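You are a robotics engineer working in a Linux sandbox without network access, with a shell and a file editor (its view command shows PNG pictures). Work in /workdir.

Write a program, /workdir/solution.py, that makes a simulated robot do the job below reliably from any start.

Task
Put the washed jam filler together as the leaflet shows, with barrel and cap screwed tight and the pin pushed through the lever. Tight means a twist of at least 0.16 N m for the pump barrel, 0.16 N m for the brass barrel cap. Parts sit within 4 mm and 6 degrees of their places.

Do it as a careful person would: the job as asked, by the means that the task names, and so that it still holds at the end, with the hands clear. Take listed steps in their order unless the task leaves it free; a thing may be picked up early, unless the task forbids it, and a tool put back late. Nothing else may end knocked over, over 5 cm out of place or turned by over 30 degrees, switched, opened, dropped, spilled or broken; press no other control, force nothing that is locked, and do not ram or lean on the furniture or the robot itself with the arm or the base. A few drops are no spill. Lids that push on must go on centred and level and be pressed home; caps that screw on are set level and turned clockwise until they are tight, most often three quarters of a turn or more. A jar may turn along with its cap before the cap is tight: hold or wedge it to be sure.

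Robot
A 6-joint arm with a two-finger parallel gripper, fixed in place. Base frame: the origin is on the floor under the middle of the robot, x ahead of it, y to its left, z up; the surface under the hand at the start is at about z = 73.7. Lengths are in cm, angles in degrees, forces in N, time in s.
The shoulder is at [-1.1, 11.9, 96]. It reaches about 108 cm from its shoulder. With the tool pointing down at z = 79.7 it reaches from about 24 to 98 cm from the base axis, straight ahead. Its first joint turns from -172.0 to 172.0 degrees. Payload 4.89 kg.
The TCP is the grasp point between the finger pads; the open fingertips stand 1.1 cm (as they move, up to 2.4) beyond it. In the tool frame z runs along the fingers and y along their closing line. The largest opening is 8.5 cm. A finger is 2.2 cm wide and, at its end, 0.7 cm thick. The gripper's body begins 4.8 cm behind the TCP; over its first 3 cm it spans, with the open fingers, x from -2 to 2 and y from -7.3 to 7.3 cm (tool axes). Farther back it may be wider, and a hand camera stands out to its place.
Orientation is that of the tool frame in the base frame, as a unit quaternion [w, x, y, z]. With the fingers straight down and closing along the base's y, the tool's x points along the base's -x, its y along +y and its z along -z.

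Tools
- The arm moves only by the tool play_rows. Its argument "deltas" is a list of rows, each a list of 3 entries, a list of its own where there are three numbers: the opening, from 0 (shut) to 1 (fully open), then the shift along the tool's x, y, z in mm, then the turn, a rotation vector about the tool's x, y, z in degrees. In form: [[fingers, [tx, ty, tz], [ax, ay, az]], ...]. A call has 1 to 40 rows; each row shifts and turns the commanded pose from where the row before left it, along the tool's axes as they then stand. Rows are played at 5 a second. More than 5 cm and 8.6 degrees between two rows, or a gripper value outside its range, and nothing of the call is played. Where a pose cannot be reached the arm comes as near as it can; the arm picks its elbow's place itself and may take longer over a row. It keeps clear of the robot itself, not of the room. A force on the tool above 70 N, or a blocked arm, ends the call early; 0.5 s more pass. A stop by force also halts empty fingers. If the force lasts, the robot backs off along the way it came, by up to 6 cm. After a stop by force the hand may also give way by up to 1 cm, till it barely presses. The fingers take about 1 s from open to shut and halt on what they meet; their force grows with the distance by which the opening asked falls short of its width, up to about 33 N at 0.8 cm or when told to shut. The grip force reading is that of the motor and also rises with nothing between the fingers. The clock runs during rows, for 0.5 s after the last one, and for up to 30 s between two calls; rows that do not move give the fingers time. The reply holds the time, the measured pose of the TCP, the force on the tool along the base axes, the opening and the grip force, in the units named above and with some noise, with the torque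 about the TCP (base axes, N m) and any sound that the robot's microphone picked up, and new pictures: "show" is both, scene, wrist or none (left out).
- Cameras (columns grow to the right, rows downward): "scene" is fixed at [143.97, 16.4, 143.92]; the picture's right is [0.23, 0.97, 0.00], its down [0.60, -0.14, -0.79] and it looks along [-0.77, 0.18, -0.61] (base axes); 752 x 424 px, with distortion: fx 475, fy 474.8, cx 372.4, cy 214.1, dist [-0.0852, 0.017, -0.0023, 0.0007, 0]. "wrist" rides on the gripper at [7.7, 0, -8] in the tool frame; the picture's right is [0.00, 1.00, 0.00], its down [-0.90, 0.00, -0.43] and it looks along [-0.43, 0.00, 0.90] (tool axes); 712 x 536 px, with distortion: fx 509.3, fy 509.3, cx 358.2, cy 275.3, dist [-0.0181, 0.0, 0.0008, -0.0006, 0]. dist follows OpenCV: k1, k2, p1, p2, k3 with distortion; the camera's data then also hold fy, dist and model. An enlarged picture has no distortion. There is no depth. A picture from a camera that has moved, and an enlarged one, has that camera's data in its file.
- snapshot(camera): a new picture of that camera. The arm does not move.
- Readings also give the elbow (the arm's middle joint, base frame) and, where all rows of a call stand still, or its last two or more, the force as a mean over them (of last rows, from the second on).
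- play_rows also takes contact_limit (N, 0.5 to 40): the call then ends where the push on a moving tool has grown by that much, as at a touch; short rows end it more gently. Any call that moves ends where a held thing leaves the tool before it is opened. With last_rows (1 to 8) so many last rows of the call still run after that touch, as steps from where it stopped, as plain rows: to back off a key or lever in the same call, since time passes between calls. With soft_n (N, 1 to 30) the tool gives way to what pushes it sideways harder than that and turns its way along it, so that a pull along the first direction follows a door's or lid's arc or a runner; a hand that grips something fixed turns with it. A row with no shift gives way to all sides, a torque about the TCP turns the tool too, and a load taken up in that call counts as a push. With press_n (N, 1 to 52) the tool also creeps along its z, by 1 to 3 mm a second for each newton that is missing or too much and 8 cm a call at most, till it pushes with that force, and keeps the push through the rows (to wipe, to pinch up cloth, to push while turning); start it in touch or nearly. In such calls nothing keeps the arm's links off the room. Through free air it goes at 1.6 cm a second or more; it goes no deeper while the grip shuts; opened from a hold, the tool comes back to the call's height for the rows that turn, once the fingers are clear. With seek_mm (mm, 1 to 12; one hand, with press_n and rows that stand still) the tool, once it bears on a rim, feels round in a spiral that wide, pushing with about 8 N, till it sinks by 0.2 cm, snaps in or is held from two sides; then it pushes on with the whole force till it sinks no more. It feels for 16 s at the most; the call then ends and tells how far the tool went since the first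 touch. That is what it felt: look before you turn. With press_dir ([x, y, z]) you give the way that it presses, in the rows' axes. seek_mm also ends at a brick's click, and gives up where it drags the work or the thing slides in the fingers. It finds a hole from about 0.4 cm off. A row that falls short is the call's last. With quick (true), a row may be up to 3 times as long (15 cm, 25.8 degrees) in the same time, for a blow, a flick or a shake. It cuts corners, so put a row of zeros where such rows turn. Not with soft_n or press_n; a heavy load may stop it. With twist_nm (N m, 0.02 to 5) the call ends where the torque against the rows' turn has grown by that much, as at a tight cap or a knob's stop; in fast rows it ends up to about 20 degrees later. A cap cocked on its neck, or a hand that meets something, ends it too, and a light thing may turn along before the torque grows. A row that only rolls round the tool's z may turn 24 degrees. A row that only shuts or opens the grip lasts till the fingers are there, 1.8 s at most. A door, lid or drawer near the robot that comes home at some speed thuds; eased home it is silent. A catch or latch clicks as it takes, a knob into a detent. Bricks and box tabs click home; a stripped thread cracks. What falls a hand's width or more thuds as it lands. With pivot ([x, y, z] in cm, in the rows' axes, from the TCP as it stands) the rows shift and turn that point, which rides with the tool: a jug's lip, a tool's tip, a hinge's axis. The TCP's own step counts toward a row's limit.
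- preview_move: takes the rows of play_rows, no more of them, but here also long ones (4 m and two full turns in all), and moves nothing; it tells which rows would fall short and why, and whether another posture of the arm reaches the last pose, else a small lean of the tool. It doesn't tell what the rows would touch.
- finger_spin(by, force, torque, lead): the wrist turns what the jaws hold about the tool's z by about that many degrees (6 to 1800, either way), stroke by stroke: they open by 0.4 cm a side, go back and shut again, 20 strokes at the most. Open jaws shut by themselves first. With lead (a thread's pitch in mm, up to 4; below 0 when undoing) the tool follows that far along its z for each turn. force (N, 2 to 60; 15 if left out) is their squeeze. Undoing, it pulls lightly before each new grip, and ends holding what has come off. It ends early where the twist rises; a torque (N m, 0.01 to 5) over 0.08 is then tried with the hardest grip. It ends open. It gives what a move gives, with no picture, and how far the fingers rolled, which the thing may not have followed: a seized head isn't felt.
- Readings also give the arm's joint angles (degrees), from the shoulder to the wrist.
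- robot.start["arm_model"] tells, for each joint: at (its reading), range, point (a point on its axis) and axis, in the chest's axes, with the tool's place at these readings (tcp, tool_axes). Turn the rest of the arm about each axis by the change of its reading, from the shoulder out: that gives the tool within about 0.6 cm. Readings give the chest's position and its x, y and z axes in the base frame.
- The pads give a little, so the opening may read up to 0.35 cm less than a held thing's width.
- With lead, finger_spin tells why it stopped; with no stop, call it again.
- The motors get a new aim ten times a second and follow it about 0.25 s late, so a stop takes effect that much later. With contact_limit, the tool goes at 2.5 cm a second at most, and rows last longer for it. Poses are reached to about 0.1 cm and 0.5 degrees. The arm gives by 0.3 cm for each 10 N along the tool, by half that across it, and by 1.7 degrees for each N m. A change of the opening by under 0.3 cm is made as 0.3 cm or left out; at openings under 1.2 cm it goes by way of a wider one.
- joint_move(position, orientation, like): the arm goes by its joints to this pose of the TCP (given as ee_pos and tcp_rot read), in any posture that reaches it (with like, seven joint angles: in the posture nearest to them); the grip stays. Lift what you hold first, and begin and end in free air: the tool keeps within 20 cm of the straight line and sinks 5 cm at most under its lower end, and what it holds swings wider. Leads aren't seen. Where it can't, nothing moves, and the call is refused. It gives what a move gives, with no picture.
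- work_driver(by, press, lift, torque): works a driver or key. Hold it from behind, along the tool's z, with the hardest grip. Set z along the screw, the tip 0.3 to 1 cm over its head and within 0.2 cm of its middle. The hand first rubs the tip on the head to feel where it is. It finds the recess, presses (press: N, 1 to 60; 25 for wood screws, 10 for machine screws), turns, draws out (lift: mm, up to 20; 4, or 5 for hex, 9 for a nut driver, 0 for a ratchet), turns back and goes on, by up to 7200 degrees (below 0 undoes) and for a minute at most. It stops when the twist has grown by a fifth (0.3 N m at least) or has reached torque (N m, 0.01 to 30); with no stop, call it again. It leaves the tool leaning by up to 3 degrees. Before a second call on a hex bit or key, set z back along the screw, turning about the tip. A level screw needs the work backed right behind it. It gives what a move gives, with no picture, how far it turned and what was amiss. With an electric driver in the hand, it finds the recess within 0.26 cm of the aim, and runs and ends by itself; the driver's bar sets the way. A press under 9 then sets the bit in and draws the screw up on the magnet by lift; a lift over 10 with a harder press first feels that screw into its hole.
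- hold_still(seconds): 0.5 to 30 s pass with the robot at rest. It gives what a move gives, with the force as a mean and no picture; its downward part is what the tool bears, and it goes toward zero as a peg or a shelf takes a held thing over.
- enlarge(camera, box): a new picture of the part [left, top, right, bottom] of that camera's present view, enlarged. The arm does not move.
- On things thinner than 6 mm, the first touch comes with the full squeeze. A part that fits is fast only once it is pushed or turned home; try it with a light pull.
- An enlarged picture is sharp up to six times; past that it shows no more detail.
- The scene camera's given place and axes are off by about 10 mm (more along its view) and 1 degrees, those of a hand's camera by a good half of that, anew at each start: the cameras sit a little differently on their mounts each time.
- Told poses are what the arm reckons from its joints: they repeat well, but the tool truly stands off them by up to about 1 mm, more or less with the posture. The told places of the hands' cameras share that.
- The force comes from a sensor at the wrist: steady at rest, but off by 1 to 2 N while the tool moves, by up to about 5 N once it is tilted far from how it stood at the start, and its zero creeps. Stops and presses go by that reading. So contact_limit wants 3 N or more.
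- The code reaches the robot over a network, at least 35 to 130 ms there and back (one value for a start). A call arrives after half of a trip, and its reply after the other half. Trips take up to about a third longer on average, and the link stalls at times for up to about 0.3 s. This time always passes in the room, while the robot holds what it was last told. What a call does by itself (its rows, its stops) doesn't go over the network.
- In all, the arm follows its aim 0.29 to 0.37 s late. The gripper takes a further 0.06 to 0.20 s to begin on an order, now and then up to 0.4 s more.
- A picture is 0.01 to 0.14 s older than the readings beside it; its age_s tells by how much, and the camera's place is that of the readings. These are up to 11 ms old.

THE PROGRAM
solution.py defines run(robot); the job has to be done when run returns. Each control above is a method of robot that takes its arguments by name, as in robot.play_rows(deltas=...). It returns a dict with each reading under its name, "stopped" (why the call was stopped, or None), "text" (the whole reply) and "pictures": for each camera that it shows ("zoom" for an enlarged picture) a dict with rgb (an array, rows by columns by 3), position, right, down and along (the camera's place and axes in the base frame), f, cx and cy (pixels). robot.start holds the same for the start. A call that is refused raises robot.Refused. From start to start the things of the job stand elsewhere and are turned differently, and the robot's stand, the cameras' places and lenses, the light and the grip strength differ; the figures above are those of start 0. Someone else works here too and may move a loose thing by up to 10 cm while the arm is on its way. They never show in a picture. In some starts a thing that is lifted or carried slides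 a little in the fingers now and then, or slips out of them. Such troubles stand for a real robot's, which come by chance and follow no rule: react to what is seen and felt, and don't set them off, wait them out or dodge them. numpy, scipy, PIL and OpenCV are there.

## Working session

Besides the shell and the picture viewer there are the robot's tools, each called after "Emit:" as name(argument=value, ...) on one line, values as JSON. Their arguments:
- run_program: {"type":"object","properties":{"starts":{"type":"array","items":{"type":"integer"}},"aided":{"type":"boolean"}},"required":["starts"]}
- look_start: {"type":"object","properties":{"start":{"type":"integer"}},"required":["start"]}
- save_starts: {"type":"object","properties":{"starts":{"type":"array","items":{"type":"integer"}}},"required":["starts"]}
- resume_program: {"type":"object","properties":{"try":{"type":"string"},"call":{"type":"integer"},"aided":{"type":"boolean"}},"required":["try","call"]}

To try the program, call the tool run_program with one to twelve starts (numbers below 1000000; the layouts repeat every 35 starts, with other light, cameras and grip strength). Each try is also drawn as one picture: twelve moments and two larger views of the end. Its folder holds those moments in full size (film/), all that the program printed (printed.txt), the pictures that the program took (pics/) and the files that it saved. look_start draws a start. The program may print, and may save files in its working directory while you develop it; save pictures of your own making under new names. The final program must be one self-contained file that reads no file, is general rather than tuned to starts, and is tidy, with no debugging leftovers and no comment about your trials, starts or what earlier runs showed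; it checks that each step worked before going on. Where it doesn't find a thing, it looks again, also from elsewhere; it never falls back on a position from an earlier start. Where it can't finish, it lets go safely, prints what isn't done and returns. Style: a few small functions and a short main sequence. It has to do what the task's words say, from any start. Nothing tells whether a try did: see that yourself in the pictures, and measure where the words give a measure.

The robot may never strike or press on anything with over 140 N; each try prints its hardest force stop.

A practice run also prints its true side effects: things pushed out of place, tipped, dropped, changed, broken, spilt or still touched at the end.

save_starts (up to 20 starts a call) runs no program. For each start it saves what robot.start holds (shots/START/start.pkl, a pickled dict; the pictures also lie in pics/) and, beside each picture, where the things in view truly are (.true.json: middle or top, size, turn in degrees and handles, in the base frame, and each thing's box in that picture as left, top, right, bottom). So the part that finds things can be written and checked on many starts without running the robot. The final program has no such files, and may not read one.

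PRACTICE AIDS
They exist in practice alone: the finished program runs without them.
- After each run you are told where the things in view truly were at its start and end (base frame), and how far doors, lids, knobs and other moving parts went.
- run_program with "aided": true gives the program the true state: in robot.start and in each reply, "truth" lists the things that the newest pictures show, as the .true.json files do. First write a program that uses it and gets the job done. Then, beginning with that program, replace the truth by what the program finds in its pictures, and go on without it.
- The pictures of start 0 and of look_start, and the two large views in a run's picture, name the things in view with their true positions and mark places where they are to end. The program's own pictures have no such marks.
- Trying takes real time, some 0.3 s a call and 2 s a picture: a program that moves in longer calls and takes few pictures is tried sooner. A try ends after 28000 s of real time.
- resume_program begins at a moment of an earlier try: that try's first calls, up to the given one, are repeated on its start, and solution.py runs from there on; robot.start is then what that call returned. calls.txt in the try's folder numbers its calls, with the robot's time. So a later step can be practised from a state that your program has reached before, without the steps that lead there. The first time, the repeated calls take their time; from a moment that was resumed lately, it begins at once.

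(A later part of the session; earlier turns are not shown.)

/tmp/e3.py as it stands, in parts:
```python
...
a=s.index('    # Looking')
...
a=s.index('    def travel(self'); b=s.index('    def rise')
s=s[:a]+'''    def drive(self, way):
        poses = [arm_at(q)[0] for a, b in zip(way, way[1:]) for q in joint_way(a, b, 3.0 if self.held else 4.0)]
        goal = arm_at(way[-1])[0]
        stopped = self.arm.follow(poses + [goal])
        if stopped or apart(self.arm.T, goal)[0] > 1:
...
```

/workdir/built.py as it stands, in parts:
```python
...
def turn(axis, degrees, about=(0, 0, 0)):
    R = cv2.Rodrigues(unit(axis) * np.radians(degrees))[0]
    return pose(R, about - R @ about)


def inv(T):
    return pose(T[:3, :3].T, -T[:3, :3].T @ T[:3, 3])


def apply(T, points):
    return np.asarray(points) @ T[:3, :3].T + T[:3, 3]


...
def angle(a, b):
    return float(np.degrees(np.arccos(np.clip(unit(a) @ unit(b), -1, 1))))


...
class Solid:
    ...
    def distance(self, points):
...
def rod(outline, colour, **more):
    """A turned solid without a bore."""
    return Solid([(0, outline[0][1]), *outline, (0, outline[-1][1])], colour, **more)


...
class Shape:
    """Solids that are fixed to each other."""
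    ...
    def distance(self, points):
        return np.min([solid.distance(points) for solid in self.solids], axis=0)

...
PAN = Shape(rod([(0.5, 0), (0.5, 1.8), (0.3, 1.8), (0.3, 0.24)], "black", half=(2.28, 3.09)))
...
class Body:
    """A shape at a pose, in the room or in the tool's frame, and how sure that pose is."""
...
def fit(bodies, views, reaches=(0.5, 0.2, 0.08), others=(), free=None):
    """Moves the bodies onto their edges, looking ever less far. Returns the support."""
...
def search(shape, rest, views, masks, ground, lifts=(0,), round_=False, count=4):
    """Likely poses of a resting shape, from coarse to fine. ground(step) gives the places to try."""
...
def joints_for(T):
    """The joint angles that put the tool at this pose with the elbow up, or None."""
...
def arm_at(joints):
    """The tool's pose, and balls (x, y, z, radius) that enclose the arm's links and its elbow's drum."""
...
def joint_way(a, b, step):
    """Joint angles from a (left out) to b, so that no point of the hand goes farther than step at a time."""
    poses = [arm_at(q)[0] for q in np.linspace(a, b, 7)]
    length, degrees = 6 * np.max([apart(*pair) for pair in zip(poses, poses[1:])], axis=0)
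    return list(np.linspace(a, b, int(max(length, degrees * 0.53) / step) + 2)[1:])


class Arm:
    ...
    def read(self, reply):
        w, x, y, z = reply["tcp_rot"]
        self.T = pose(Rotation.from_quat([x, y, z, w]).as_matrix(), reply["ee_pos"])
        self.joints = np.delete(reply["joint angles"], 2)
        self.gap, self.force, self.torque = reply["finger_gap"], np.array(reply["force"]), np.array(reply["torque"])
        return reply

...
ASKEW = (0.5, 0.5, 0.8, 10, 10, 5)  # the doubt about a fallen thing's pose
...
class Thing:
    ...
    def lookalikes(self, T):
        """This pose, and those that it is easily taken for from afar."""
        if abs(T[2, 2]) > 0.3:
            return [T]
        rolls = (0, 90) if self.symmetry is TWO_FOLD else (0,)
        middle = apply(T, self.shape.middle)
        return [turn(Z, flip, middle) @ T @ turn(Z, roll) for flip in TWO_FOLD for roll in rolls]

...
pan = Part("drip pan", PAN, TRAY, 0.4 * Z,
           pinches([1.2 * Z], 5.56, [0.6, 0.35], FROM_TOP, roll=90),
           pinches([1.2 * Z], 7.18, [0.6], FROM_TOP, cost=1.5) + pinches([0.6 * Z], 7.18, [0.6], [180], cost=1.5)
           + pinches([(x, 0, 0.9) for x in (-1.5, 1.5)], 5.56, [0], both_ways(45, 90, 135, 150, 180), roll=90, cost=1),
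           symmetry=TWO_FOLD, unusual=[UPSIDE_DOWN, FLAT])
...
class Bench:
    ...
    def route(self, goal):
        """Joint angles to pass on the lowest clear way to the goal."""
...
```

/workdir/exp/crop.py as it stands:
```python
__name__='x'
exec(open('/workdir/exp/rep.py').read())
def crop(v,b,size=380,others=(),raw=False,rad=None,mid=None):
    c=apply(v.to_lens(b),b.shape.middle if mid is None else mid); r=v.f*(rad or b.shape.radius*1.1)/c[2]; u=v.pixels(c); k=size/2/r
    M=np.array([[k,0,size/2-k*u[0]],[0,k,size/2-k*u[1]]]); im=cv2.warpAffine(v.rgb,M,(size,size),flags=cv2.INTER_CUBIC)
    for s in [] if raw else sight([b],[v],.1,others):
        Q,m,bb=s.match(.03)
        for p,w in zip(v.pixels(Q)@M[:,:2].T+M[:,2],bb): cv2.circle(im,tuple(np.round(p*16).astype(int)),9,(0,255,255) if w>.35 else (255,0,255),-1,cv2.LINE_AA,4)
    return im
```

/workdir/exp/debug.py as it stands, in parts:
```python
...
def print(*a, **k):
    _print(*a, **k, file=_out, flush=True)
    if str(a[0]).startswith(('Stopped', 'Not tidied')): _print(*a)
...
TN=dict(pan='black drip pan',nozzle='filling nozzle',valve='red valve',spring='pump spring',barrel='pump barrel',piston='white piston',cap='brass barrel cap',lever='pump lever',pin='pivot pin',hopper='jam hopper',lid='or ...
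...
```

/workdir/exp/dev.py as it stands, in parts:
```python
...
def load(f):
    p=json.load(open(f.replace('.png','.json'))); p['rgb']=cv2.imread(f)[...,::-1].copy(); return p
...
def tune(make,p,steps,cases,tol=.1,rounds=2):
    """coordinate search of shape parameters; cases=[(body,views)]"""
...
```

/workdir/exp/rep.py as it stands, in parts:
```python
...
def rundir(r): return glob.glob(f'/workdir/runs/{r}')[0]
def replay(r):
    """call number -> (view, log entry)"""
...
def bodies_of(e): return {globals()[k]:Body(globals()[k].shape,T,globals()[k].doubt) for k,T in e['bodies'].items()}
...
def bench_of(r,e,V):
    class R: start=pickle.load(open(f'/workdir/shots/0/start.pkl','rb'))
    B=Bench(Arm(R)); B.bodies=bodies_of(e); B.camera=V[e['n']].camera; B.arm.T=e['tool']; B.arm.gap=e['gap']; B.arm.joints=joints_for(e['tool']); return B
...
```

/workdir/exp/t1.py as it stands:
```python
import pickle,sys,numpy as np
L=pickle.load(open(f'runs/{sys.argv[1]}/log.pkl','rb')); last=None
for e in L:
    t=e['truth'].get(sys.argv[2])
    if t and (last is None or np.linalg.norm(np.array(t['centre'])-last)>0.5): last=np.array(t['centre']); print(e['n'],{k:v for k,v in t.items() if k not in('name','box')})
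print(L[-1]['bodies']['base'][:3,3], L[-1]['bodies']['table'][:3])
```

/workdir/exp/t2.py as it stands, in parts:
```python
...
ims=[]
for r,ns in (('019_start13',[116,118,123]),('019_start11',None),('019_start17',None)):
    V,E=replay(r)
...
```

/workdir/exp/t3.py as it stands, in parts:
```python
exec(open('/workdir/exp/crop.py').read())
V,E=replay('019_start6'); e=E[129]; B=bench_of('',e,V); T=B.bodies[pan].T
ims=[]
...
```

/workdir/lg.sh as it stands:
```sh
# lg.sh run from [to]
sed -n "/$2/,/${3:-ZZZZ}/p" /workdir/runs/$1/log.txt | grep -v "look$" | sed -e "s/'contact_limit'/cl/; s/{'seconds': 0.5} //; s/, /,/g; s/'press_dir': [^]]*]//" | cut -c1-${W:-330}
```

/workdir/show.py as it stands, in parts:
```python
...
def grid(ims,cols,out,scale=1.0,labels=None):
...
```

View /workdir/v/a.png

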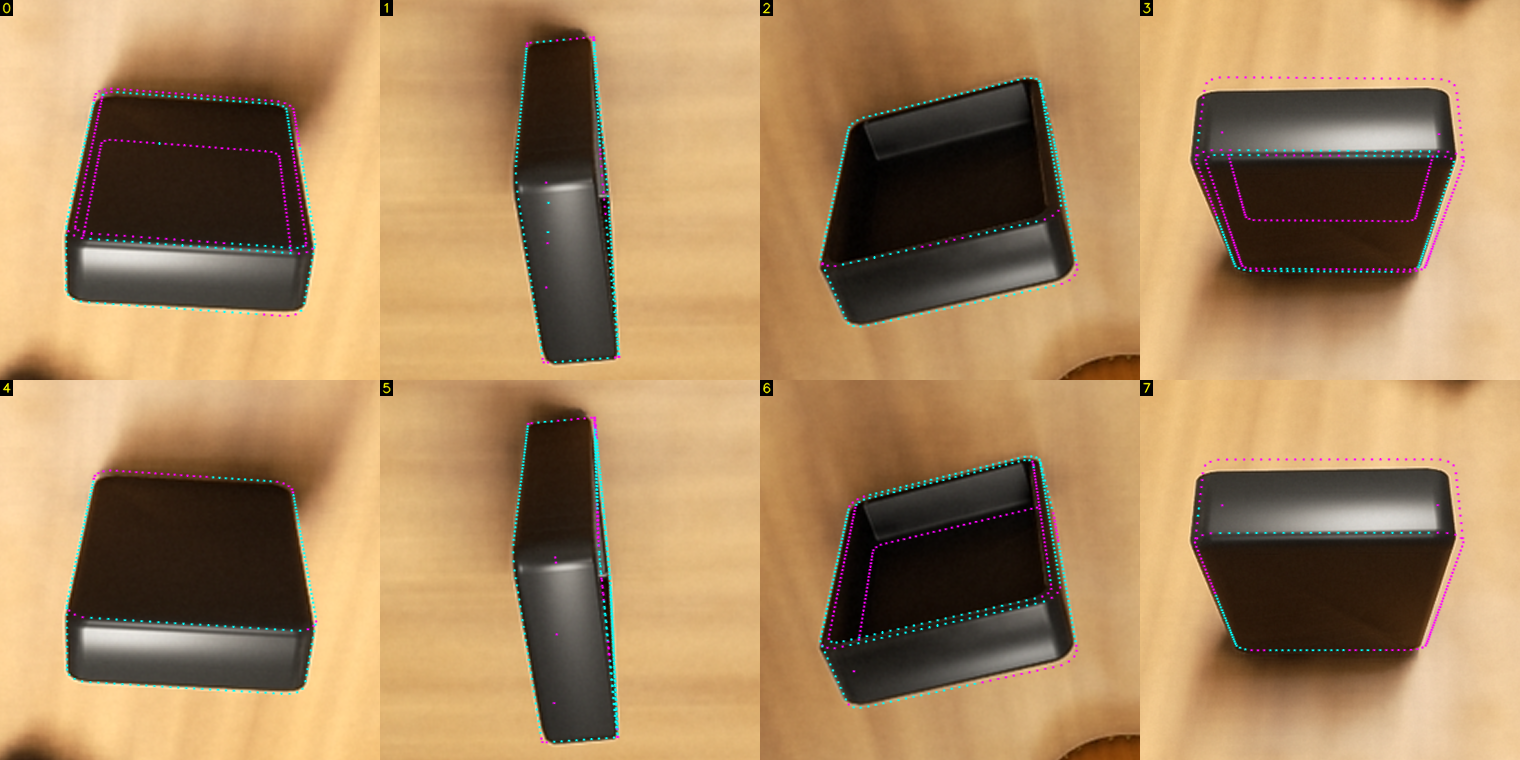

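```bash
cd /workdir && python3 exp/t1.py 019_start6 "black drip pan" | head -3; python3 exp/t1.py 019_start15 "black drip pan" | head -1; cat > exp/cases.py <<'E'
exec(open('/workdir/exp/crop.py').read())
import re
def fits(r,name=None):
    """logged finds: (name, likeness, middle, z, view numbers, err)"""
    out=[]
    for l in open(rundir(r)+'/log.txt'):
        if l.startswith(' fit '+(name or '')):
            m=re.findall(r'\[([^\]]*)\]',l); e=re.search(r'err ([\d.]+)',l)
            out.append((l.split()[1],float(l.split()[2]),np.array(m[0].split(),float),np.array(m[1].split(),float),[int(a) for a in m[2].split(',')],float(e.group(1)) if e else None))
    return out
E
cat > exp/t4.py <<'E'
exec(open('/workdir/exp/cases.py').read())
cases=[]
for r,sets in (('019_start6',[(33,35,38),(57,59,62),(77,79,82),(118,120,122,124,126,129)]),('019_start15',[(75,77,80),(56,58,61)]),('019_start13',[None]),('019_start9',[None])):
    V,E=replay(r)
    for ns in sets:
        ns=ns or fits(r,'pan')[1][4]+fits(r,'pan')[2][4]
        T=E[ns[-1]]['bodies']['pan']
        if len(ns)>4: T=pan.lookalikes(T)[2]
        cases.append((Body(PAN,T,ASKEW),[V[n] for n in ns]))
def make(h,fl,rb,rt,w,a,b): return Shape(rod([(rb,0),(rt,h),(rt-w,h),(rb-w+(rt-rb)*fl/h,fl)],"black",half=(a,b)))
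p=tune(make,[1.6,.24,.5,.5,.2,2.28,3.09],[.05,.05,.04,.04,.03,.03,.03],cases,.08,1)
for k in range(3): p=tune(make,p,[.04,.04,.03,.03,.02,.02,.02],cases,.06,1)
print([b.T[2,3].round(2) for b,_ in cases])
grid([crop(v,b,250) for b,vs in cases[:6] for v in vs][:18],6,'/workdir/v/a.png',1)
E
python3 exp/t4.py
```

```text
3 {'centre': [39.9, 45.1, 75.0], 'size': [5.6, 7.2, 1.8], 'yaw': 41.0, 'tilt': 0, 'foot_top_z': [74.1, 75.9]}
43 {'centre': [40.0, 45.1, 78.0], 'size': [5.6, 7.2, 1.8], 'yaw': 41.0, 'tilt': 0, 'foot_top_z': [77.1, 78.9]}
51 {'centre': [68.4, 44.9, 76.6], 'size': [5.6, 7.2, 1.8], 'yaw': 129.0, 'tilt': 0, 'foot_top_z': [75.7, 77.6]}
3 {'centre': [34.0, 55.3, 74.5], 'size': [5.6, 7.2, 1.8], 'yaw': -157.0, 'tilt': 0, 'foot_top_z': [73.6, 75.4]}
[1.75 0.24 0.42 0.5  0.23 2.28 3.06] 0.695 [0.88, 0.82, 0.85, 0.79, 0.63, 0.84, 0.84, 0.9]
[1.75 0.24 0.42 0.5  0.19 2.28 3.06] 0.669 [0.89, 0.82, 0.85, 0.77, 0.62, 0.86, 0.85, 0.9]
[1.75 0.24 0.42 0.5  0.19 2.28 3.06] 0.669 [0.89, 0.83, 0.84, 0.77, 0.62, 0.86, 0.85, 0.9]
[1.75 0.24 0.42 0.5  0.19 2.28 3.06] 0.669 [0.89, 0.82, 0.84, 0.77, 0.62, 0.86, 0.85, 0.9]
[np.float64(74.36), np.float64(77.75), np.float64(76.05), np.float64(77.94), np.float64(77.24), np.float64(76.06), np.float64(73.88), np.float64(74.19)]
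```

View /workdir/v/a.png

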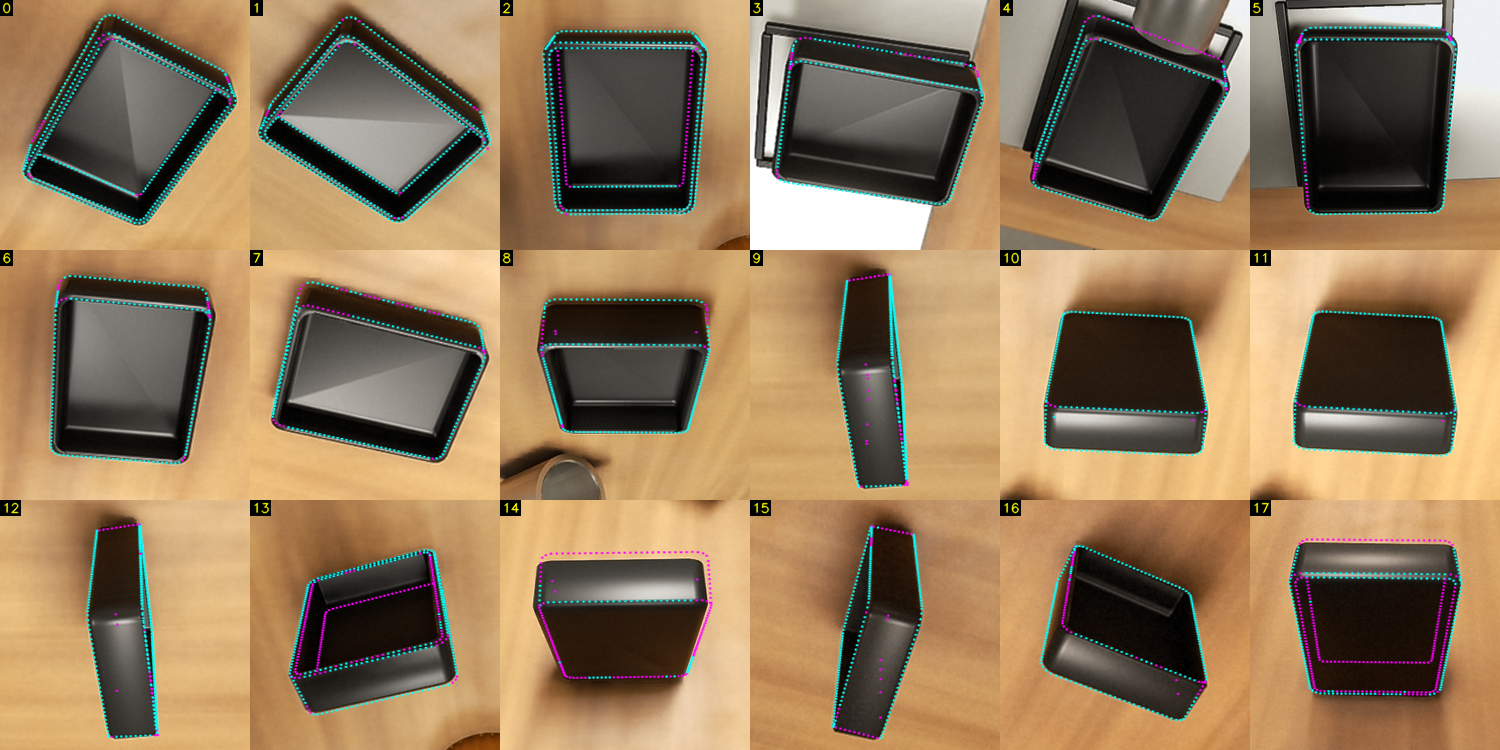

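```bash
cd /workdir && cat > exp/t4.py <<'E'
exec(open('/workdir/exp/cases.py').read())
cases=[]
for r,sets in (('019_start6',[(33,35,38),(57,59,62),(77,79,82),(118,120,122,124,126,129)]),('019_start15',[(75,77,80),(56,58,61)]),('019_start13',[None]),('019_start9',[None])):
    V,E=replay(r)
    for ns in sets:
        ns=ns or fits(r,'pan')[1][4]+fits(r,'pan')[2][4]
        T=E[ns[-1]]['bodies']['pan']
        if len(ns)>4 or T[2,2]<-.5 or ns[0]==75: T=T@turn(X,180,PAN.middle)
        cases.append((Body(PAN,T,ASKEW),[V[n] for n in ns]))
def make(h,fl,rb,hb,rt,w,a,b): return Shape(rod([(rb,0),(rt,hb),(rt,h),(rt-w,h),(rt-w,fl)],"black",half=(a,b)))
p=tune(make,[1.75,.3,.3,.2,.5,.2,2.28,3.09],[.04,.05,.06,.05,.03,.03,.03,.03],cases,.1,1)
for k in range(3): p=tune(make,p,[.04,.04,.04,.03,.02,.02,.02,.02],cases,.06,1)
print([b.T[2,3].round(2) for b,_ in cases])
grid([crop(v,b,250) for b,vs in cases[:6] for v in vs][:18],6,'/workdir/v/a.png',1)
E
python3 exp/t4.py
```

```text
[1.79 0.2  0.42 0.25 0.47 0.2  2.28 3.06] 0.72 [0.89, 0.82, 0.83, 0.78, 0.76, 0.83, 0.83, 0.9]
[1.79 0.16 0.42 0.16 0.47 0.2  2.28 3.06] 0.665 [0.89, 0.81, 0.82, 0.77, 0.75, 0.83, 0.82, 0.9]
[1.79 0.16 0.42 0.16 0.47 0.2  2.28 3.06] 0.664 [0.89, 0.81, 0.81, 0.77, 0.75, 0.83, 0.82, 0.9]
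[1.79 0.16 0.42 0.16 0.47 0.2  2.28 3.06] 0.663 [0.89, 0.81, 0.82, 0.77, 0.75, 0.83, 0.82, 0.9]
[np.float64(74.36), np.float64(75.94), np.float64(74.3), np.float64(77.95), np.float64(77.18), np.float64(74.37), np.float64(73.88), np.float64(74.21)]
```

View /workdir/v/a.png

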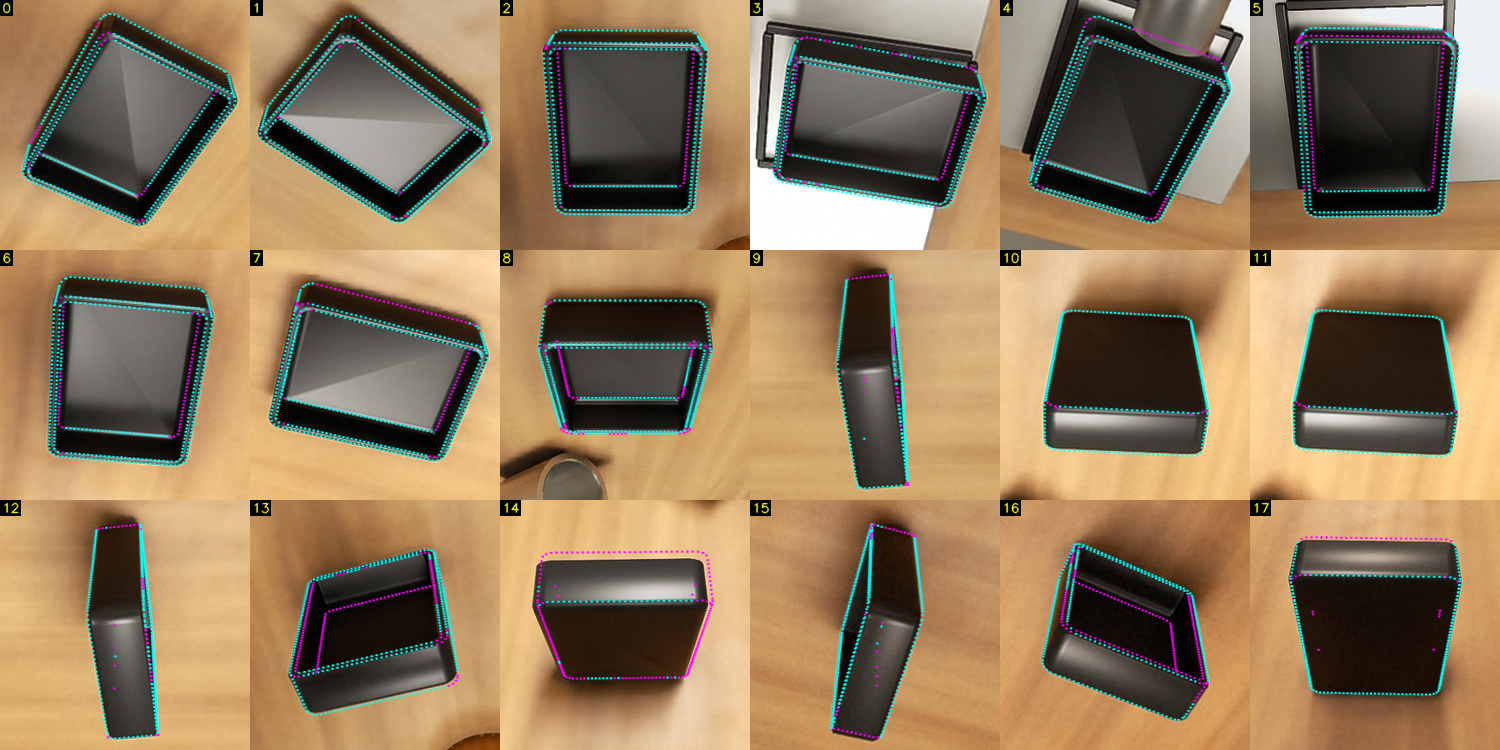

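```bash
cd /workdir && python3 - <<'E'
s=open('exp/t4.py').read()
s=s[:s.index('def make')]+'''
grid([crop(cases[3][1][k],cases[3][0],500,raw=True) for k in (3,4,5)]+[crop(v,cases[4][0],500,raw=True) for v in cases[4][1]],3,'/workdir/v/b.png',1)
im=cv2.imread('/workdir/v/b.png'); cv2.imwrite('/workdir/v/a.png',((im/255.)**.55*255).astype(np.uint8))
'''
open('exp/t5.py','w').write(s)
E
python3 exp/t5.py
```

```text
(no output)
```

View /workdir/v/a.png

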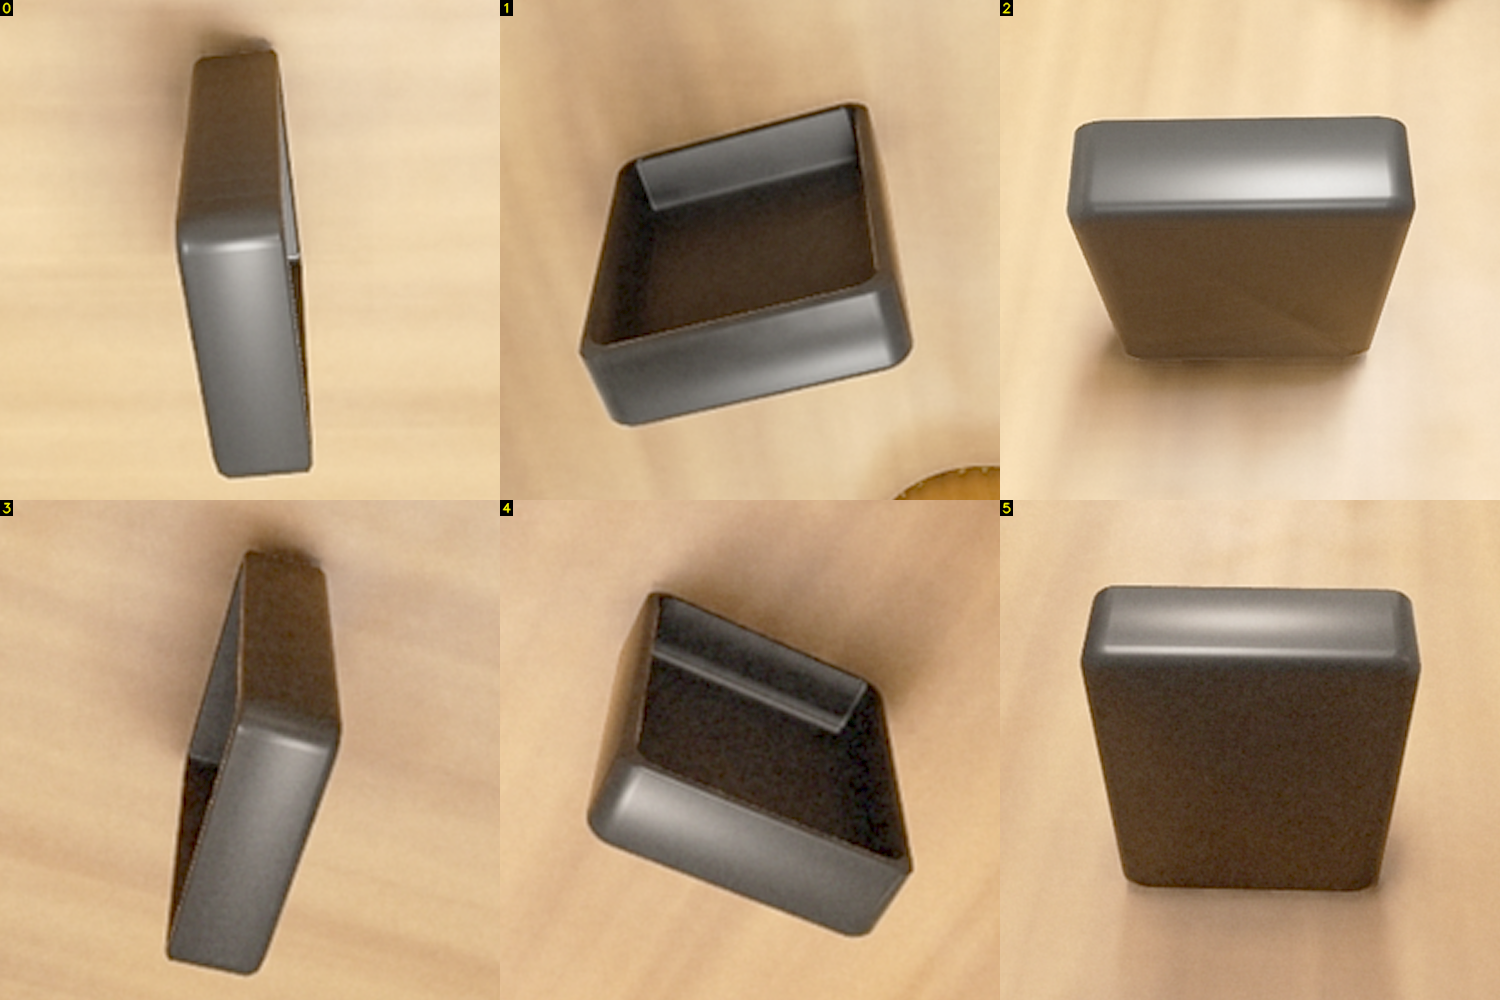

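```bash
cd /workdir && python3 - <<'E'
s=open('exp/t4.py').read()
s=s[:s.index('def make')]+'''
def make(h,fl,r,rt,w,a,b): return Shape(rod([(rt-r,0),(rt-.5*r,.134*r),(rt-.134*r,.5*r),(rt,r),(rt,h),(rt-w,h),(rt-w,fl)],"black",half=(a,b)))
p=[1.8,.24,.28,.5,.2,2.28,3.09]
for b,vs in cases: b.shape=make(*p); print(round(fit([b],vs),2),end=' ')
for k in range(3): p=tune(make,p,[.03,.04,.04,.02,.02,.02,.02],cases,.08 if k==0 else .06,1)
print([b.T[2,3].round(2) for b,_ in cases])
grid([crop(v,b,200) for b,vs in cases[:6] for v in vs][4:18],7,'/workdir/v/a.png',1)
'''
open('exp/t5.py','w').write(s)
E
python3 exp/t5.py
```

```text
0.83 0.79 0.82 0.77 0.74 0.81 0.78 0.86 [1.8  0.16 0.32 0.48 0.2  2.3  3.07] 0.694 [0.89, 0.8, 0.83, 0.78, 0.71, 0.84, 0.82, 0.9]
[1.83 0.2  0.28 0.48 0.2  2.28 3.07] 0.663 [0.89, 0.8, 0.83, 0.78, 0.74, 0.84, 0.82, 0.9]
[1.83 0.2  0.28 0.48 0.2  2.28 3.07] 0.662 [0.89, 0.8, 0.83, 0.78, 0.74, 0.84, 0.82, 0.9]
[np.float64(74.3), np.float64(75.88), np.float64(74.25), np.float64(77.91), np.float64(77.09), np.float64(74.32), np.float64(73.82), np.float64(74.14)]
```

View /workdir/v/a.png

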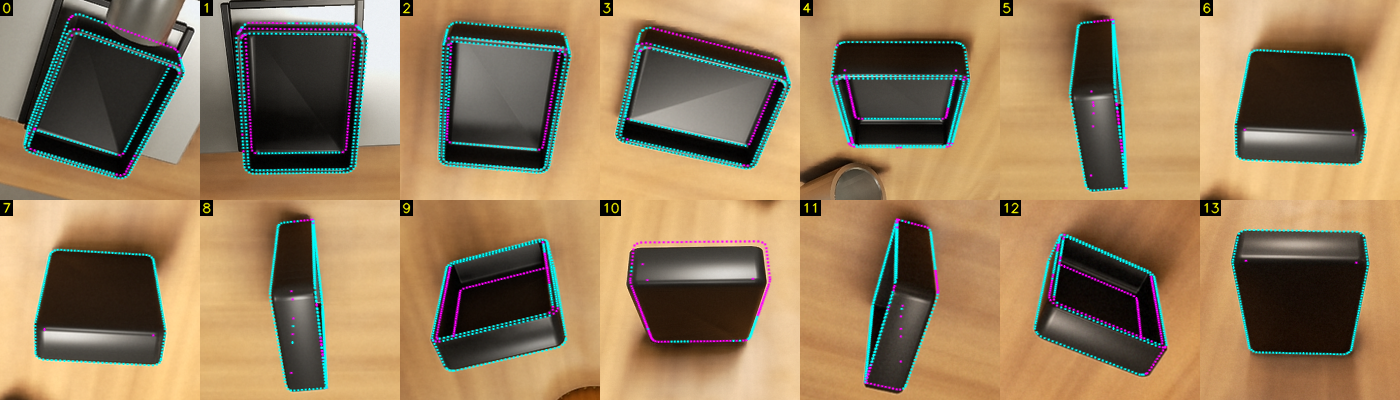

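```bash
cd /workdir && cat > exp/t6.py <<'E'
exec(open('/workdir/exp/cases.py').read())
rows=[]
for d in sorted(glob.glob('runs/019_*')):
    r=d[5:]; V,E=replay(r); F=fits(r); mount=None
    for a,b in zip(F,F[1:]):
        if len(a[4]) in (2,3) and len(b[4])==1 and a[0]==b[0] and a[5] is not None and a[5]<.6 and b[1]>.15 and np.linalg.norm(a[2]-b[2])<1.5:
            n=b[4][0]; e=E[n]
            if mount is None: mount=inv(e['tool'])@V[n].told
            cam=e['tool']@mount; A,B=apply(inv(cam),a[2]),apply(inv(cam),b[2]); dd=(B[:2]/B[2]-A[:2]/A[2])*A[2]
            rows.append((angle(e['tool'][:3,2],-Z),r[9:],n,a[0],dd,-e['tool'][2,:3],joints_for(e['tool']).round()))
rows.sort(key=lambda r:r[0]); seen=set()
print('low tilt rms',np.sqrt(np.mean([r[4]**2 for r in rows if r[0]<15],0)))
for r in rows:
    if r[0]>24 and (r[1],r[3],round(r[0]/8)) not in seen: seen.add((r[1],r[3],round(r[0]/8))); print(round(r[0]),*r[1:])
E
python3 exp/t6.py; W=200 ./lg.sh 019_start6 "#125 " "Trying"
```

```text
low tilt rms [0.04 0.05]
26 6 104 pan [ 0.03 -0.08] [ 0.43 -0.04  0.9 ] [  27.   32.  100.  118.   68. -118.]
29 11 84 pan [-0.06 -0.04] [0.49 0.   0.87] [117.  42.  93. 144. 118.  70.]
30 7 59 nozzle [0.01 0.06] [-0.46  0.17  0.87] [  61.   56.   69.  155.   92. -156.]
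30 11 573 pin [ 0.01 -0.03] [ 0.5  -0.02  0.87] [ 46.  62.  54. 131.  64. -56.]
30 6 82 pan [ 0.02 -0.06] [ 0.5  -0.    0.86] [  26.   30.  107.  127.   62. -111.]
33 15 61 pan [ 0.03 -0.01] [0.5  0.22 0.84] [ 37.  38. 110. 180. 102.  -5.]
35 9 174 barrel [-0.02  0.03] [ 0.57 -0.    0.82] [ 80.  54.  71. 137.  57. -68.]
43 11 179 valve [-0.06 -0.03] [ 0.66 -0.18  0.73] [ 71.  39. 119. 197.  68. -11.]
45 17 228 barrel [-0.03  0.06] [-0.7   0.    0.71] [85. 66. 37. 72. 57. 41.]
46 17 142 valve [-0.03  0.13] [-0.71  0.    0.7 ] [121.  68.  36.  80. 130. -55.]
46 9 107 valve [-0.03 -0.03] [ 0.72 -0.    0.7 ] [ 83.  41.  97. 174. 122.  37.]
48 11 695 hopper [-0.1   0.06] [ 0.73 -0.15  0.67] [  9.  -2. 156. 143.  43. -93.]
53 6 199 pan [-0.2   0.18] [-0.8   0.01  0.6 ] [ 19.  35. 102. 107.  45.  50.]
53 11 103 pan [0.09 0.  ] [-0.8 -0.   0.6] [121.  65.  44.  74. 133. -45.]
55 11 302 barrel [-0.03  0.07] [-0.82 -0.    0.57] [107.  59.  57.  63. 111. -15.]
65 15 117 pan [0.08 0.06] [-0.91 -0.01  0.42] [ 81.  65.  48.  63. 138. -32.]
  #125 t307 play15  p[37.64,52.98,90.73] F[-1.3,-0.1,-0.6] M[0.04,-0.19,0.03] g8.53/0.0 
 fit pan 0.60 [39.55 49.58 77.87] z[ 0.72 -0.7   0.01] [122,124,126] err 0.2 [] 1s
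 plan 2.5s cost 2.8 open 7.6 tilt 54 q[ 23.  38. 105. 115.  42.  54.] cost 3.2 open 7.6 tilt 36 q[ 52.  48.  78.  96. 111. 148.] [-0.   -0.9   2.44] stopover
  #127 t312 play3  p[37.64,52.98,90.73] F[-1.13,-0.08,-0.62] M[0.01,-0.16,0.02] g7.64/0.1 
  #128 t316 play14  p[43.56,45.69,81.8] F[1.9,-0.2,-0.7] M[0.02,0.14,0.15] g7.64/0.1 
 fit pan 0.22 [39.63 49.32 77.86] z[ 0.72 -0.69  0.01] [129] False err 0.2
Trying again: the drip pan is no longer where it was.
```

```bash
cd /workdir && W=150 ./lg.sh 019_start10 "DROP nozzle" | grep -v "^  #.*play" | head -16;  W=150 ./lg.sh 019_start17 "DROP piston" | grep -v "^  #.*play" | head -9; python3 exp/rep.py 019_start10 .7 70 76 78
```

```text
DROP nozzle [  0. -10.  11.]
Trying again: it was dropped.
  #66 t156 hold0 {'seconds': 1} p[54.0,42.76,79.52] F[-0.14,-0.13,7.87] M[-0.07,0.0,0.0] g0.0/12.9 
 fit nozzle 0.33 [64.52 48.4  75.79] z[-0.6  -0.79  0.16] [70,72,74] err 13.3 [0.25] 2s
 fit nozzle 0.27 [64.59 48.64 76.48] z[-0.53 -0.85 -0.04] [76,78] err 13.4 [0.26] 1s
 fit nozzle 0.30 [69.58 54.07 75.67] z[-0.67 -0.74 -0.05] [80,82,84] err 20.6 [0.23] 2s
 fit nozzle 0.26 [70.31 53.84 76.38] z[ 0.64  0.77 -0.08] [86,88] err 21.1 [0.21] 1s
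 fit nozzle 0.35 [70.8  53.55 74.06] z[-0.64 -0.77 -0.  ] [90,92,94] err 21.4 [0.17] 2s
 fit nozzle 0.39 [69.78 55.05 74.34] z[-0.67 -0.75 -0.  ] [96,98,100,102,104,106,108,110,112,114] err 21.4 [0.31] 2s
 fit nozzle 0.20 [70.59 54.86 76.72] z[-0.48 -0.88  0.  ] [116,118] err 21.9 [] 1s
 fit nozzle 0.26 [71.95 58.   76.26] z[ 0.64  0.77 -0.05] [120,122,124] err 24.9 [] 2s
 plan 10.4s NONE
 plan 9.4s NONE
Trying again: there is no way to grip the nozzle.
 fit nozzle 0.43 [70.65 53.37 74.11] z[ 0.69  0.73 -0.01] [126,128] err 21.2 [0.15] 1s
 fit nozzle 0.41 [70.68 53.37 74.16] z[-0.65 -0.76  0.05] [130,132,134] err 21.2 [0.22] 2s
DROP piston [ 0.  0. 20.]
Trying again: it was dropped.
  #333 t778 hold0 {'seconds': 1} p[19.75,67.42,94.79] F[-0.54,0.14,0.31] M[-0.03,-0.04,0.0] g0.0/31.3 
 fit piston 0.41 [14.62 57.77 78.86] z[-0.95 -0.16 -0.28] [337,339,341] err 14.6 [0.2,0.2] 6s
 fit piston 0.35 [17.38 57.81 82.46] z[ 0.74 -0.15 -0.65] [343,345] err 11.7 [0.23] 4s
 fit piston 0.78 [17.96 84.61 76.66] z[-0.14  0.74 -0.66] [347,349,351] err 20.7 [0.58,0.21] 3s
 plan 5.2s cost 1.5 open 5.9 tilt 4 q[ 72.  57.  58. 118.  88. 151.] cost 2.6 open 5.9 tilt 45 q[ 69.  54.  71. 105.  49.  61.] [ 1.11  0.   -0.31] st
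 fit piston 0.17 [17.6  84.47 76.13] z[-0.08  0.86 -0.51] [354] False err 20.7
Trying again: the piston is no longer where it was.
```

View /workdir/v/a.png

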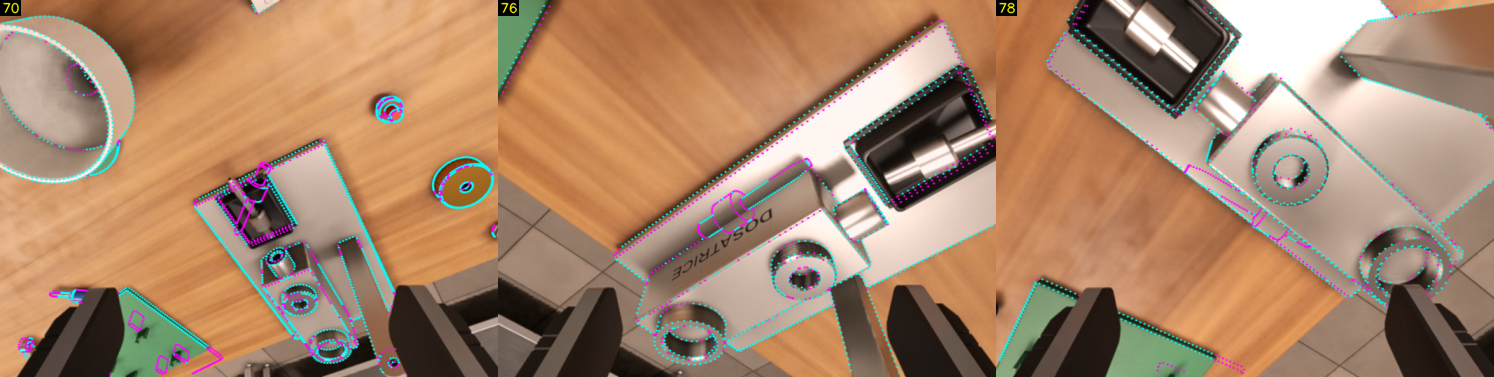

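```bash
cd /workdir && cat > exp/slides.py <<'E'
exec(open('/workdir/exp/cases.py').read())
tot=0
for d in sorted(sum([glob.glob(f'runs/{a}_*') for a in sys.argv[1:]],[])):
    L=pickle.load(open(d+'/log.pkl','rb'))
    for a,b in zip(L,L[1:]):
        if b['held'] is not None and 'truth' in b and TN[b['part']] in b['truth']:
            tot+=1; p=[apply(inv(e['tool']),e['truth'][TN[b['part']]]['centre']) for e in (a,b)]
            if np.linalg.norm((p[1]-p[0])[[0,2]])>.22: print(d[5:],b['n'],b['part'],'lift' if a['held'] is None else 'carry',p[1]-p[0],'down',-b['tool'][2,:3])
print(tot)
E
python3 exp/slides.py 018 019; grep -h -i "lean" runs/019_*/log.txt | cut -c1-330 | head -5; W=200 ./lg.sh 019_start11 "#175 " "#180 "
```

```text
019_start13 45 pan carry [0.03 0.18 0.62] down [0.01 0.01 1.  ]
019_start15 68 pan carry [ 0.07 -0.11  0.33] down [-0.87  0.    0.5 ]
019_start15 104 pan lift [-1.55 -0.13  0.73] down [-0.91  0.    0.41]
100
  #178 t421 play8  p[5.44, 66.78, 80.93] F[-1.5, -3.0, 1.4] M[0.26, -0.33, -0.23] g3.17/0.0 the forearm leant on something, up to 11 N
  #194 t465 play6  p[19.99, 69.65, 87.41] F[2.2, 4.8, -2.8] M[-0.77, 0.23, -0.42] g3.2/0.1 the upper arm leant on something, up to 71 N stopped in row 6: the arm was blocked (upper arm on something outside); the commanded pose is now the measured one
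  #196 t468 play11  p[7.14, 71.35, 86.91] F[0.0, -0.4, -0.1] M[0.09, -0.02, 0.0] g3.2/0.1 the upper arm leant on something, up to 17 N
  #175 t409 play15  p[4.53,70.01,85.69] F[0.0,-0.2,0.2] M[0.05,-0.03,-0.01] g8.53/0.1 
 fit valve 0.72 [ 4.09 72.4  75.21] z[ 0.06 -1.   -0.  ] [174,176] err 0.1 [] 1s
 plan 6.3s cost 3.2 open 3.2 tilt 43 q[ 73.  46. 113. 198.  69.  -9.] cost 3.2 open 3.2 tilt 48 q[ 75.  61.  43.  63. 117. -27.] [-2.08  0.    3.89] 
  #177 t418 play3  p[4.5,70.0,85.67] F[-0.01,-0.48,0.16] M[0.08,-0.01,0.0] g3.17/0.1 
  #178 t421 play8  p[5.44,66.78,80.93] F[-1.5,-3.0,1.4] M[0.26,-0.33,-0.23] g3.17/0.0 the forearm leant on something,up to 11 N
 fit valve 0.78 [ 4.16 72.28 75.21] z[ 0.06 -1.   -0.02] [179] True err 0.1
  #180 t424 play12 {cl: 5} p[4.64,70.13,77.25] F[-1.3,-4.0,1.5] M[0.34,-0.31,-0.23] g3.17/0.0 
```

```bash
cd /workdir && W=170 ./lg.sh 019_start11 "#185 " "#197 "; cat > exp/t7.py <<'E'
exec(open('/workdir/exp/cases.py').read())
V,E=replay('019_start11')
for n in (176,179,181,186,195,197):
    if n not in E: continue
    e=E[n]; B=bench_of('',e,V); q=joints_for(e['tool']); L=B.bodies[leaflet]; balls=arm_at(q)[1]
    d=L.shape.distance(apply(inv(L.T),balls[:,:3]))-balls[:,3]
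    print(n,q.round(),'upper',d[:16].min().round(2),'fore',d[16:31].min().round(2),'drum',d[45:].min().round(2),'table',(balls[:,2]-balls[:,3]).min().round(1), e['truth'][TN['leaflet']]['centre'],e['truth'][TN['leaflet']]['yaw'],L.middle)
E
python3 exp/t7.py
```

```text
  #185 t436 play30  p[20.87,66.78,85.65] F[1.9,4.1,-2.5] M[-0.67,0.23,-0.34] g1.17/23.3 
   held 0.66 [-0.01 -0.03 -0.  ] [-0.  0. -0.] loose 0.59 [-0.19  0.06  0.21] [0.  4.1 0. ] 0.4s
   base 0.78 moved [-0.03 -0.   -0.04]
  #187 t438 play3 {cl: 5} p[20.76,66.82,84.73] F[2.0,4.3,-2.3] M[-0.66,0.24,-0.36] g1.17/22.7 
  #188 t439 play10 {cl: 5} p[20.8,66.9,84.57] F[2.0,4.4,-3.0] M[-0.75,0.2,-0.37] g1.17/22.6 stopped in row 4: the force on the tool changed by as much as was asked; the c
  #189 t441 play8 {'press_n': 8,} p[20.76,66.88,83.56] F[2.22,6.04,4.31] M[-0.81,0.16,-0.32] g1.17/22.7 
  #190 t442 play4 {cl: 5} p[20.77,66.88,83.57] F[2.0,4.6,-1.7] M[-0.72,0.2,-0.33] g1.17/22.6 stopped in row 3: the force on the tool changed by as much as was asked; the 
  #191 t460 play8 {'press_n': 8,,'seek_mm': 3} p[20.87,67.17,83.35] F[2.18,4.24,5.09] M[-0.68,0.19,-0.27] g1.2/23.2 the tool went since the first touch: [0.11,0.31,-0.2]
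  #192 t461 play3 {cl: 5} p[20.82,67.16,83.36] F[2.8,4.7,-1.7] M[-0.7,0.25,-0.41] g1.2/22.9 stopped in row 3: the force on the tool changed by as much as was asked; the c
  #193 t463 play3  p[20.82,67.16,83.36] F[2.43,4.51,-2.3] M[-0.68,0.26,-0.43] g3.2/0.1 
  #194 t465 play6  p[19.99,69.65,87.41] F[2.2,4.8,-2.8] M[-0.77,0.23,-0.42] g3.2/0.1 the upper arm leant on something,up to 71 N stopped in row 6: the arm was blocked (up
 fit valve 0.79 [21.72 64.83 81.47] z[ 0. -0.  1.] [195] True err 0.1
== spring after call 195
  #196 t468 play11  p[7.14,71.35,86.91] F[0.0,-0.4,-0.1] M[0.09,-0.02,0.0] g3.2/0.1 the upper arm leant on something,up to 17 N
  #197 t471 play3  p[7.16,71.35,86.9] F[0.09,-0.37,-0.08] M[0.08,-0.02,0.01] g8.53/0.0 
176 [ 79.  34.  91. 131.  88. -21.] upper 14.87 fore 17.18 drum 20.64 table 90.7 [-5.2, 35.4, 87.1] 178.0 [-5.41 35.48 87.11]
179 [ 71.  39. 119. 197.  68. -11.] upper 11.93 fore 0.96 drum 18.38 table 86.2 [-5.5, 35.0, 87.1] 178.0 [-5.41 35.48 87.11]
181 [ 73.  46. 113. 198.  69.  -9.] upper 9.74 fore 1.83 drum 14.78 table 82.3 [-5.6, 35.0, 87.1] 178.0 [-5.41 35.48 87.11]
186 [ 76.  64.  37.  55. 118. -25.] upper 2.9 fore 11.81 drum 6.01 table 90.7 [-5.6, 35.0, 87.1] 178.0 [-5.41 35.48 87.11]
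195 [ 77.  72.  18.  44. 118. -23.] upper -0.81 fore 9.0 drum 3.1 table 90.7 [-5.6, 35.0, 87.1] 178.0 [-5.41 35.48 87.11]
```

```bash
cd /workdir && cat > exp/t7.py <<'E'
exec(open('/workdir/exp/cases.py').read())
V,E=replay('019_start11')
e=E[179]; B=bench_of('',E[176],V); B.bodies=bodies_of(e); B.arm.gap=3.2; q1=joints_for(e['tool']); L=B.bodies[leaflet]
way=B.route(q1); print(np.round(way))
for q in [q for a,b in zip(way,way[1:]) for q in joint_way(a,b,2)]:
    balls=arm_at(q)[1]; P=apply(inv(L.T),balls[:,:3]); d=L.shape.distance(P)-balls[:,3]; k=np.argmin(d); print(k,d[k].round(2),P[k],end=' | ')
E
python3 exp/t7.py; ls runs/019_start11/film | head -20
```

```text
[[ 79.  34.  91. 131.  88. -21.]
 [ 71.  35. 120. 193.  68. -11.]
 [ 71.  39. 119. 197.  68. -11.]]
7 14.72 [-0.62 21.82 38.55] | 6 14.56 [-0.53 23.21 36.19] | 25 13.63 [-19.94  -6.63  40.18] | 25 12.39 [-20.36  -5.75  39.3 ] | 26 11.06 [-21.16  -6.64  36.38] | 26 9.69 [-21.51  -5.58  35.5 ] | 26 8.32 [-21.83  -4.47  34.66] | 26 6.96 [-22.1   -3.33  33.88] | 32 5.15 [-23.6   -7.79  23.54] | 32 3.34 [-23.74  -6.13  22.6 ] | 32 1.59 [-23.83  -4.43  21.74] | 32 0.93 [-23.84  -4.46  20.24] | 32 0.26 [-23.84  -4.44  18.74] | 00_0s.png
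01_57s.png
02_134s.png
03_191s.png
04_288s.png
05_418s.png
06_583s.png
07_814s.png
08_1119s.png
09_1311s.png
10_1536s.png
11_1749s.png
```

```bash
cd /workdir && cat > exp/t8.py <<'E'
exec(open('/workdir/exp/cases.py').read())
for d in sorted(sum([glob.glob(f'runs/{a}_*') for a in sys.argv[1:]],[])):
    E={e['n']:e for e in pickle.load(open(d+'/log.pkl','rb'))}; ls=open(d+'/log.txt').read().split('\n')
    for a,l in zip(ls,ls[1:]):
        if l.startswith('   held') and ('SLID' in l or float(l.split()[1])<.6):
            e=E[int(a.split()[0][1:])]; t=e.get('truth',{}).get(TN[e['part']],{}); T=e['tool']@e['held']
            print(d[5:],e['n'],e['part'],l.split()[1],re.split('SLID|loose',l)[1][:-5],'tilt true',t.get('tilt'),'model',round(angle(T[:3,2],Z)))
E
python3 exp/t8.py 018 019
```

```text
018_start1 42 pan 0.77  0.78 [-0.25  0.05  0.19] [ 0.3 -0.6  0.1] tilt true None model 0
018_start1 136 spring 0.80  0.83 [-0.38  0.05  0.48] [ 0.1 -0.5  0. ] tilt true None model 0
018_start16 144 spring 0.75  0.76 [-0.34  0.04  0.15] [  0.  -10.4  -0. ] tilt true None model 0
018_start3 107 spring 0.79  0.79 [-0.19 -0.03  0.1 ] [-0.1 -5.3 -0. ] tilt true None model 0
018_start3 373 lever 0.84  0.85 [ 0.1  -0.12  0.9 ] [-0.1  7.8 -0. ] tilt true None model 88
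018_start5 118 spring 0.79  0.83 [0.01 0.02 0.06] [ 0.  -3.3  0. ] tilt true None model 0
018_start8 110 spring 0.81  0.81 [-0.21 -0.05  0.41] [-0.1 -3.4 -0. ] tilt true None model 0
018_start8 344 lever 0.85  0.91 [-0.11  0.02  0.78] [ 0.   7.2 -0.3] tilt true None model 90
019_start11 108 pan 0.57  0.58 [-0.35 -0.07  0.41] [-0.2  0.4  0.1] tilt true 90 model 89
019_start11 184 valve 0.58  0.61 [ 0.24 -0.13 -0.27] [-0.2 -4.  -0.2] tilt true 90 model 90
019_start11 208 spring 0.72  0.76 [-0.14 -0.07  0.1 ] [  0.1 -12.1   0. ] tilt true 0 model 0
019_start11 287 spring 0.74  0.75 [-0.2  -0.08  0.03] [ 0.1 -4.7  0. ] tilt true 0 model 0
019_start11 601 pin 0.64  0.70 [-0.08 -0.06  0.01] [-0.1  4.3 -0.2] tilt true 124 model 87
019_start13 45 pan 0.33  0.59 [0.05 0.03 0.63] [ 0.   1.5 -0.1] tilt true 0 model 0
019_start13 127 spring 0.72  0.79 [-0.1  -0.02  0.03] [-0.1 -5.9 -0. ] tilt true 0 model 0
019_start15 43 pan 0.69  0.71 [-0.11 -0.02 -0.02] [ 0.1  1.4 -0. ] tilt true 0 model 0
019_start15 68 pan 0.54  0.71 [-0.1  -0.04  0.21] [-0.2 -3.6  0. ] tilt true 86 model 90
019_start6 87 pan 0.71  0.77 [-0.23 -0.07  0.35] [-0.3  1.1 -0.3] tilt true 0 model 180
019_start6 109 pan 0.47  0.73 [-0.07 -0.03  0.08] [ 0.  -2.8 -0.7] tilt true 0 model 175
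019_start9 114 valve 0.65  0.65 [ 0.13 -0.03 -0.21] [ 0.  -2.7  0. ] tilt true 3 model 0
```

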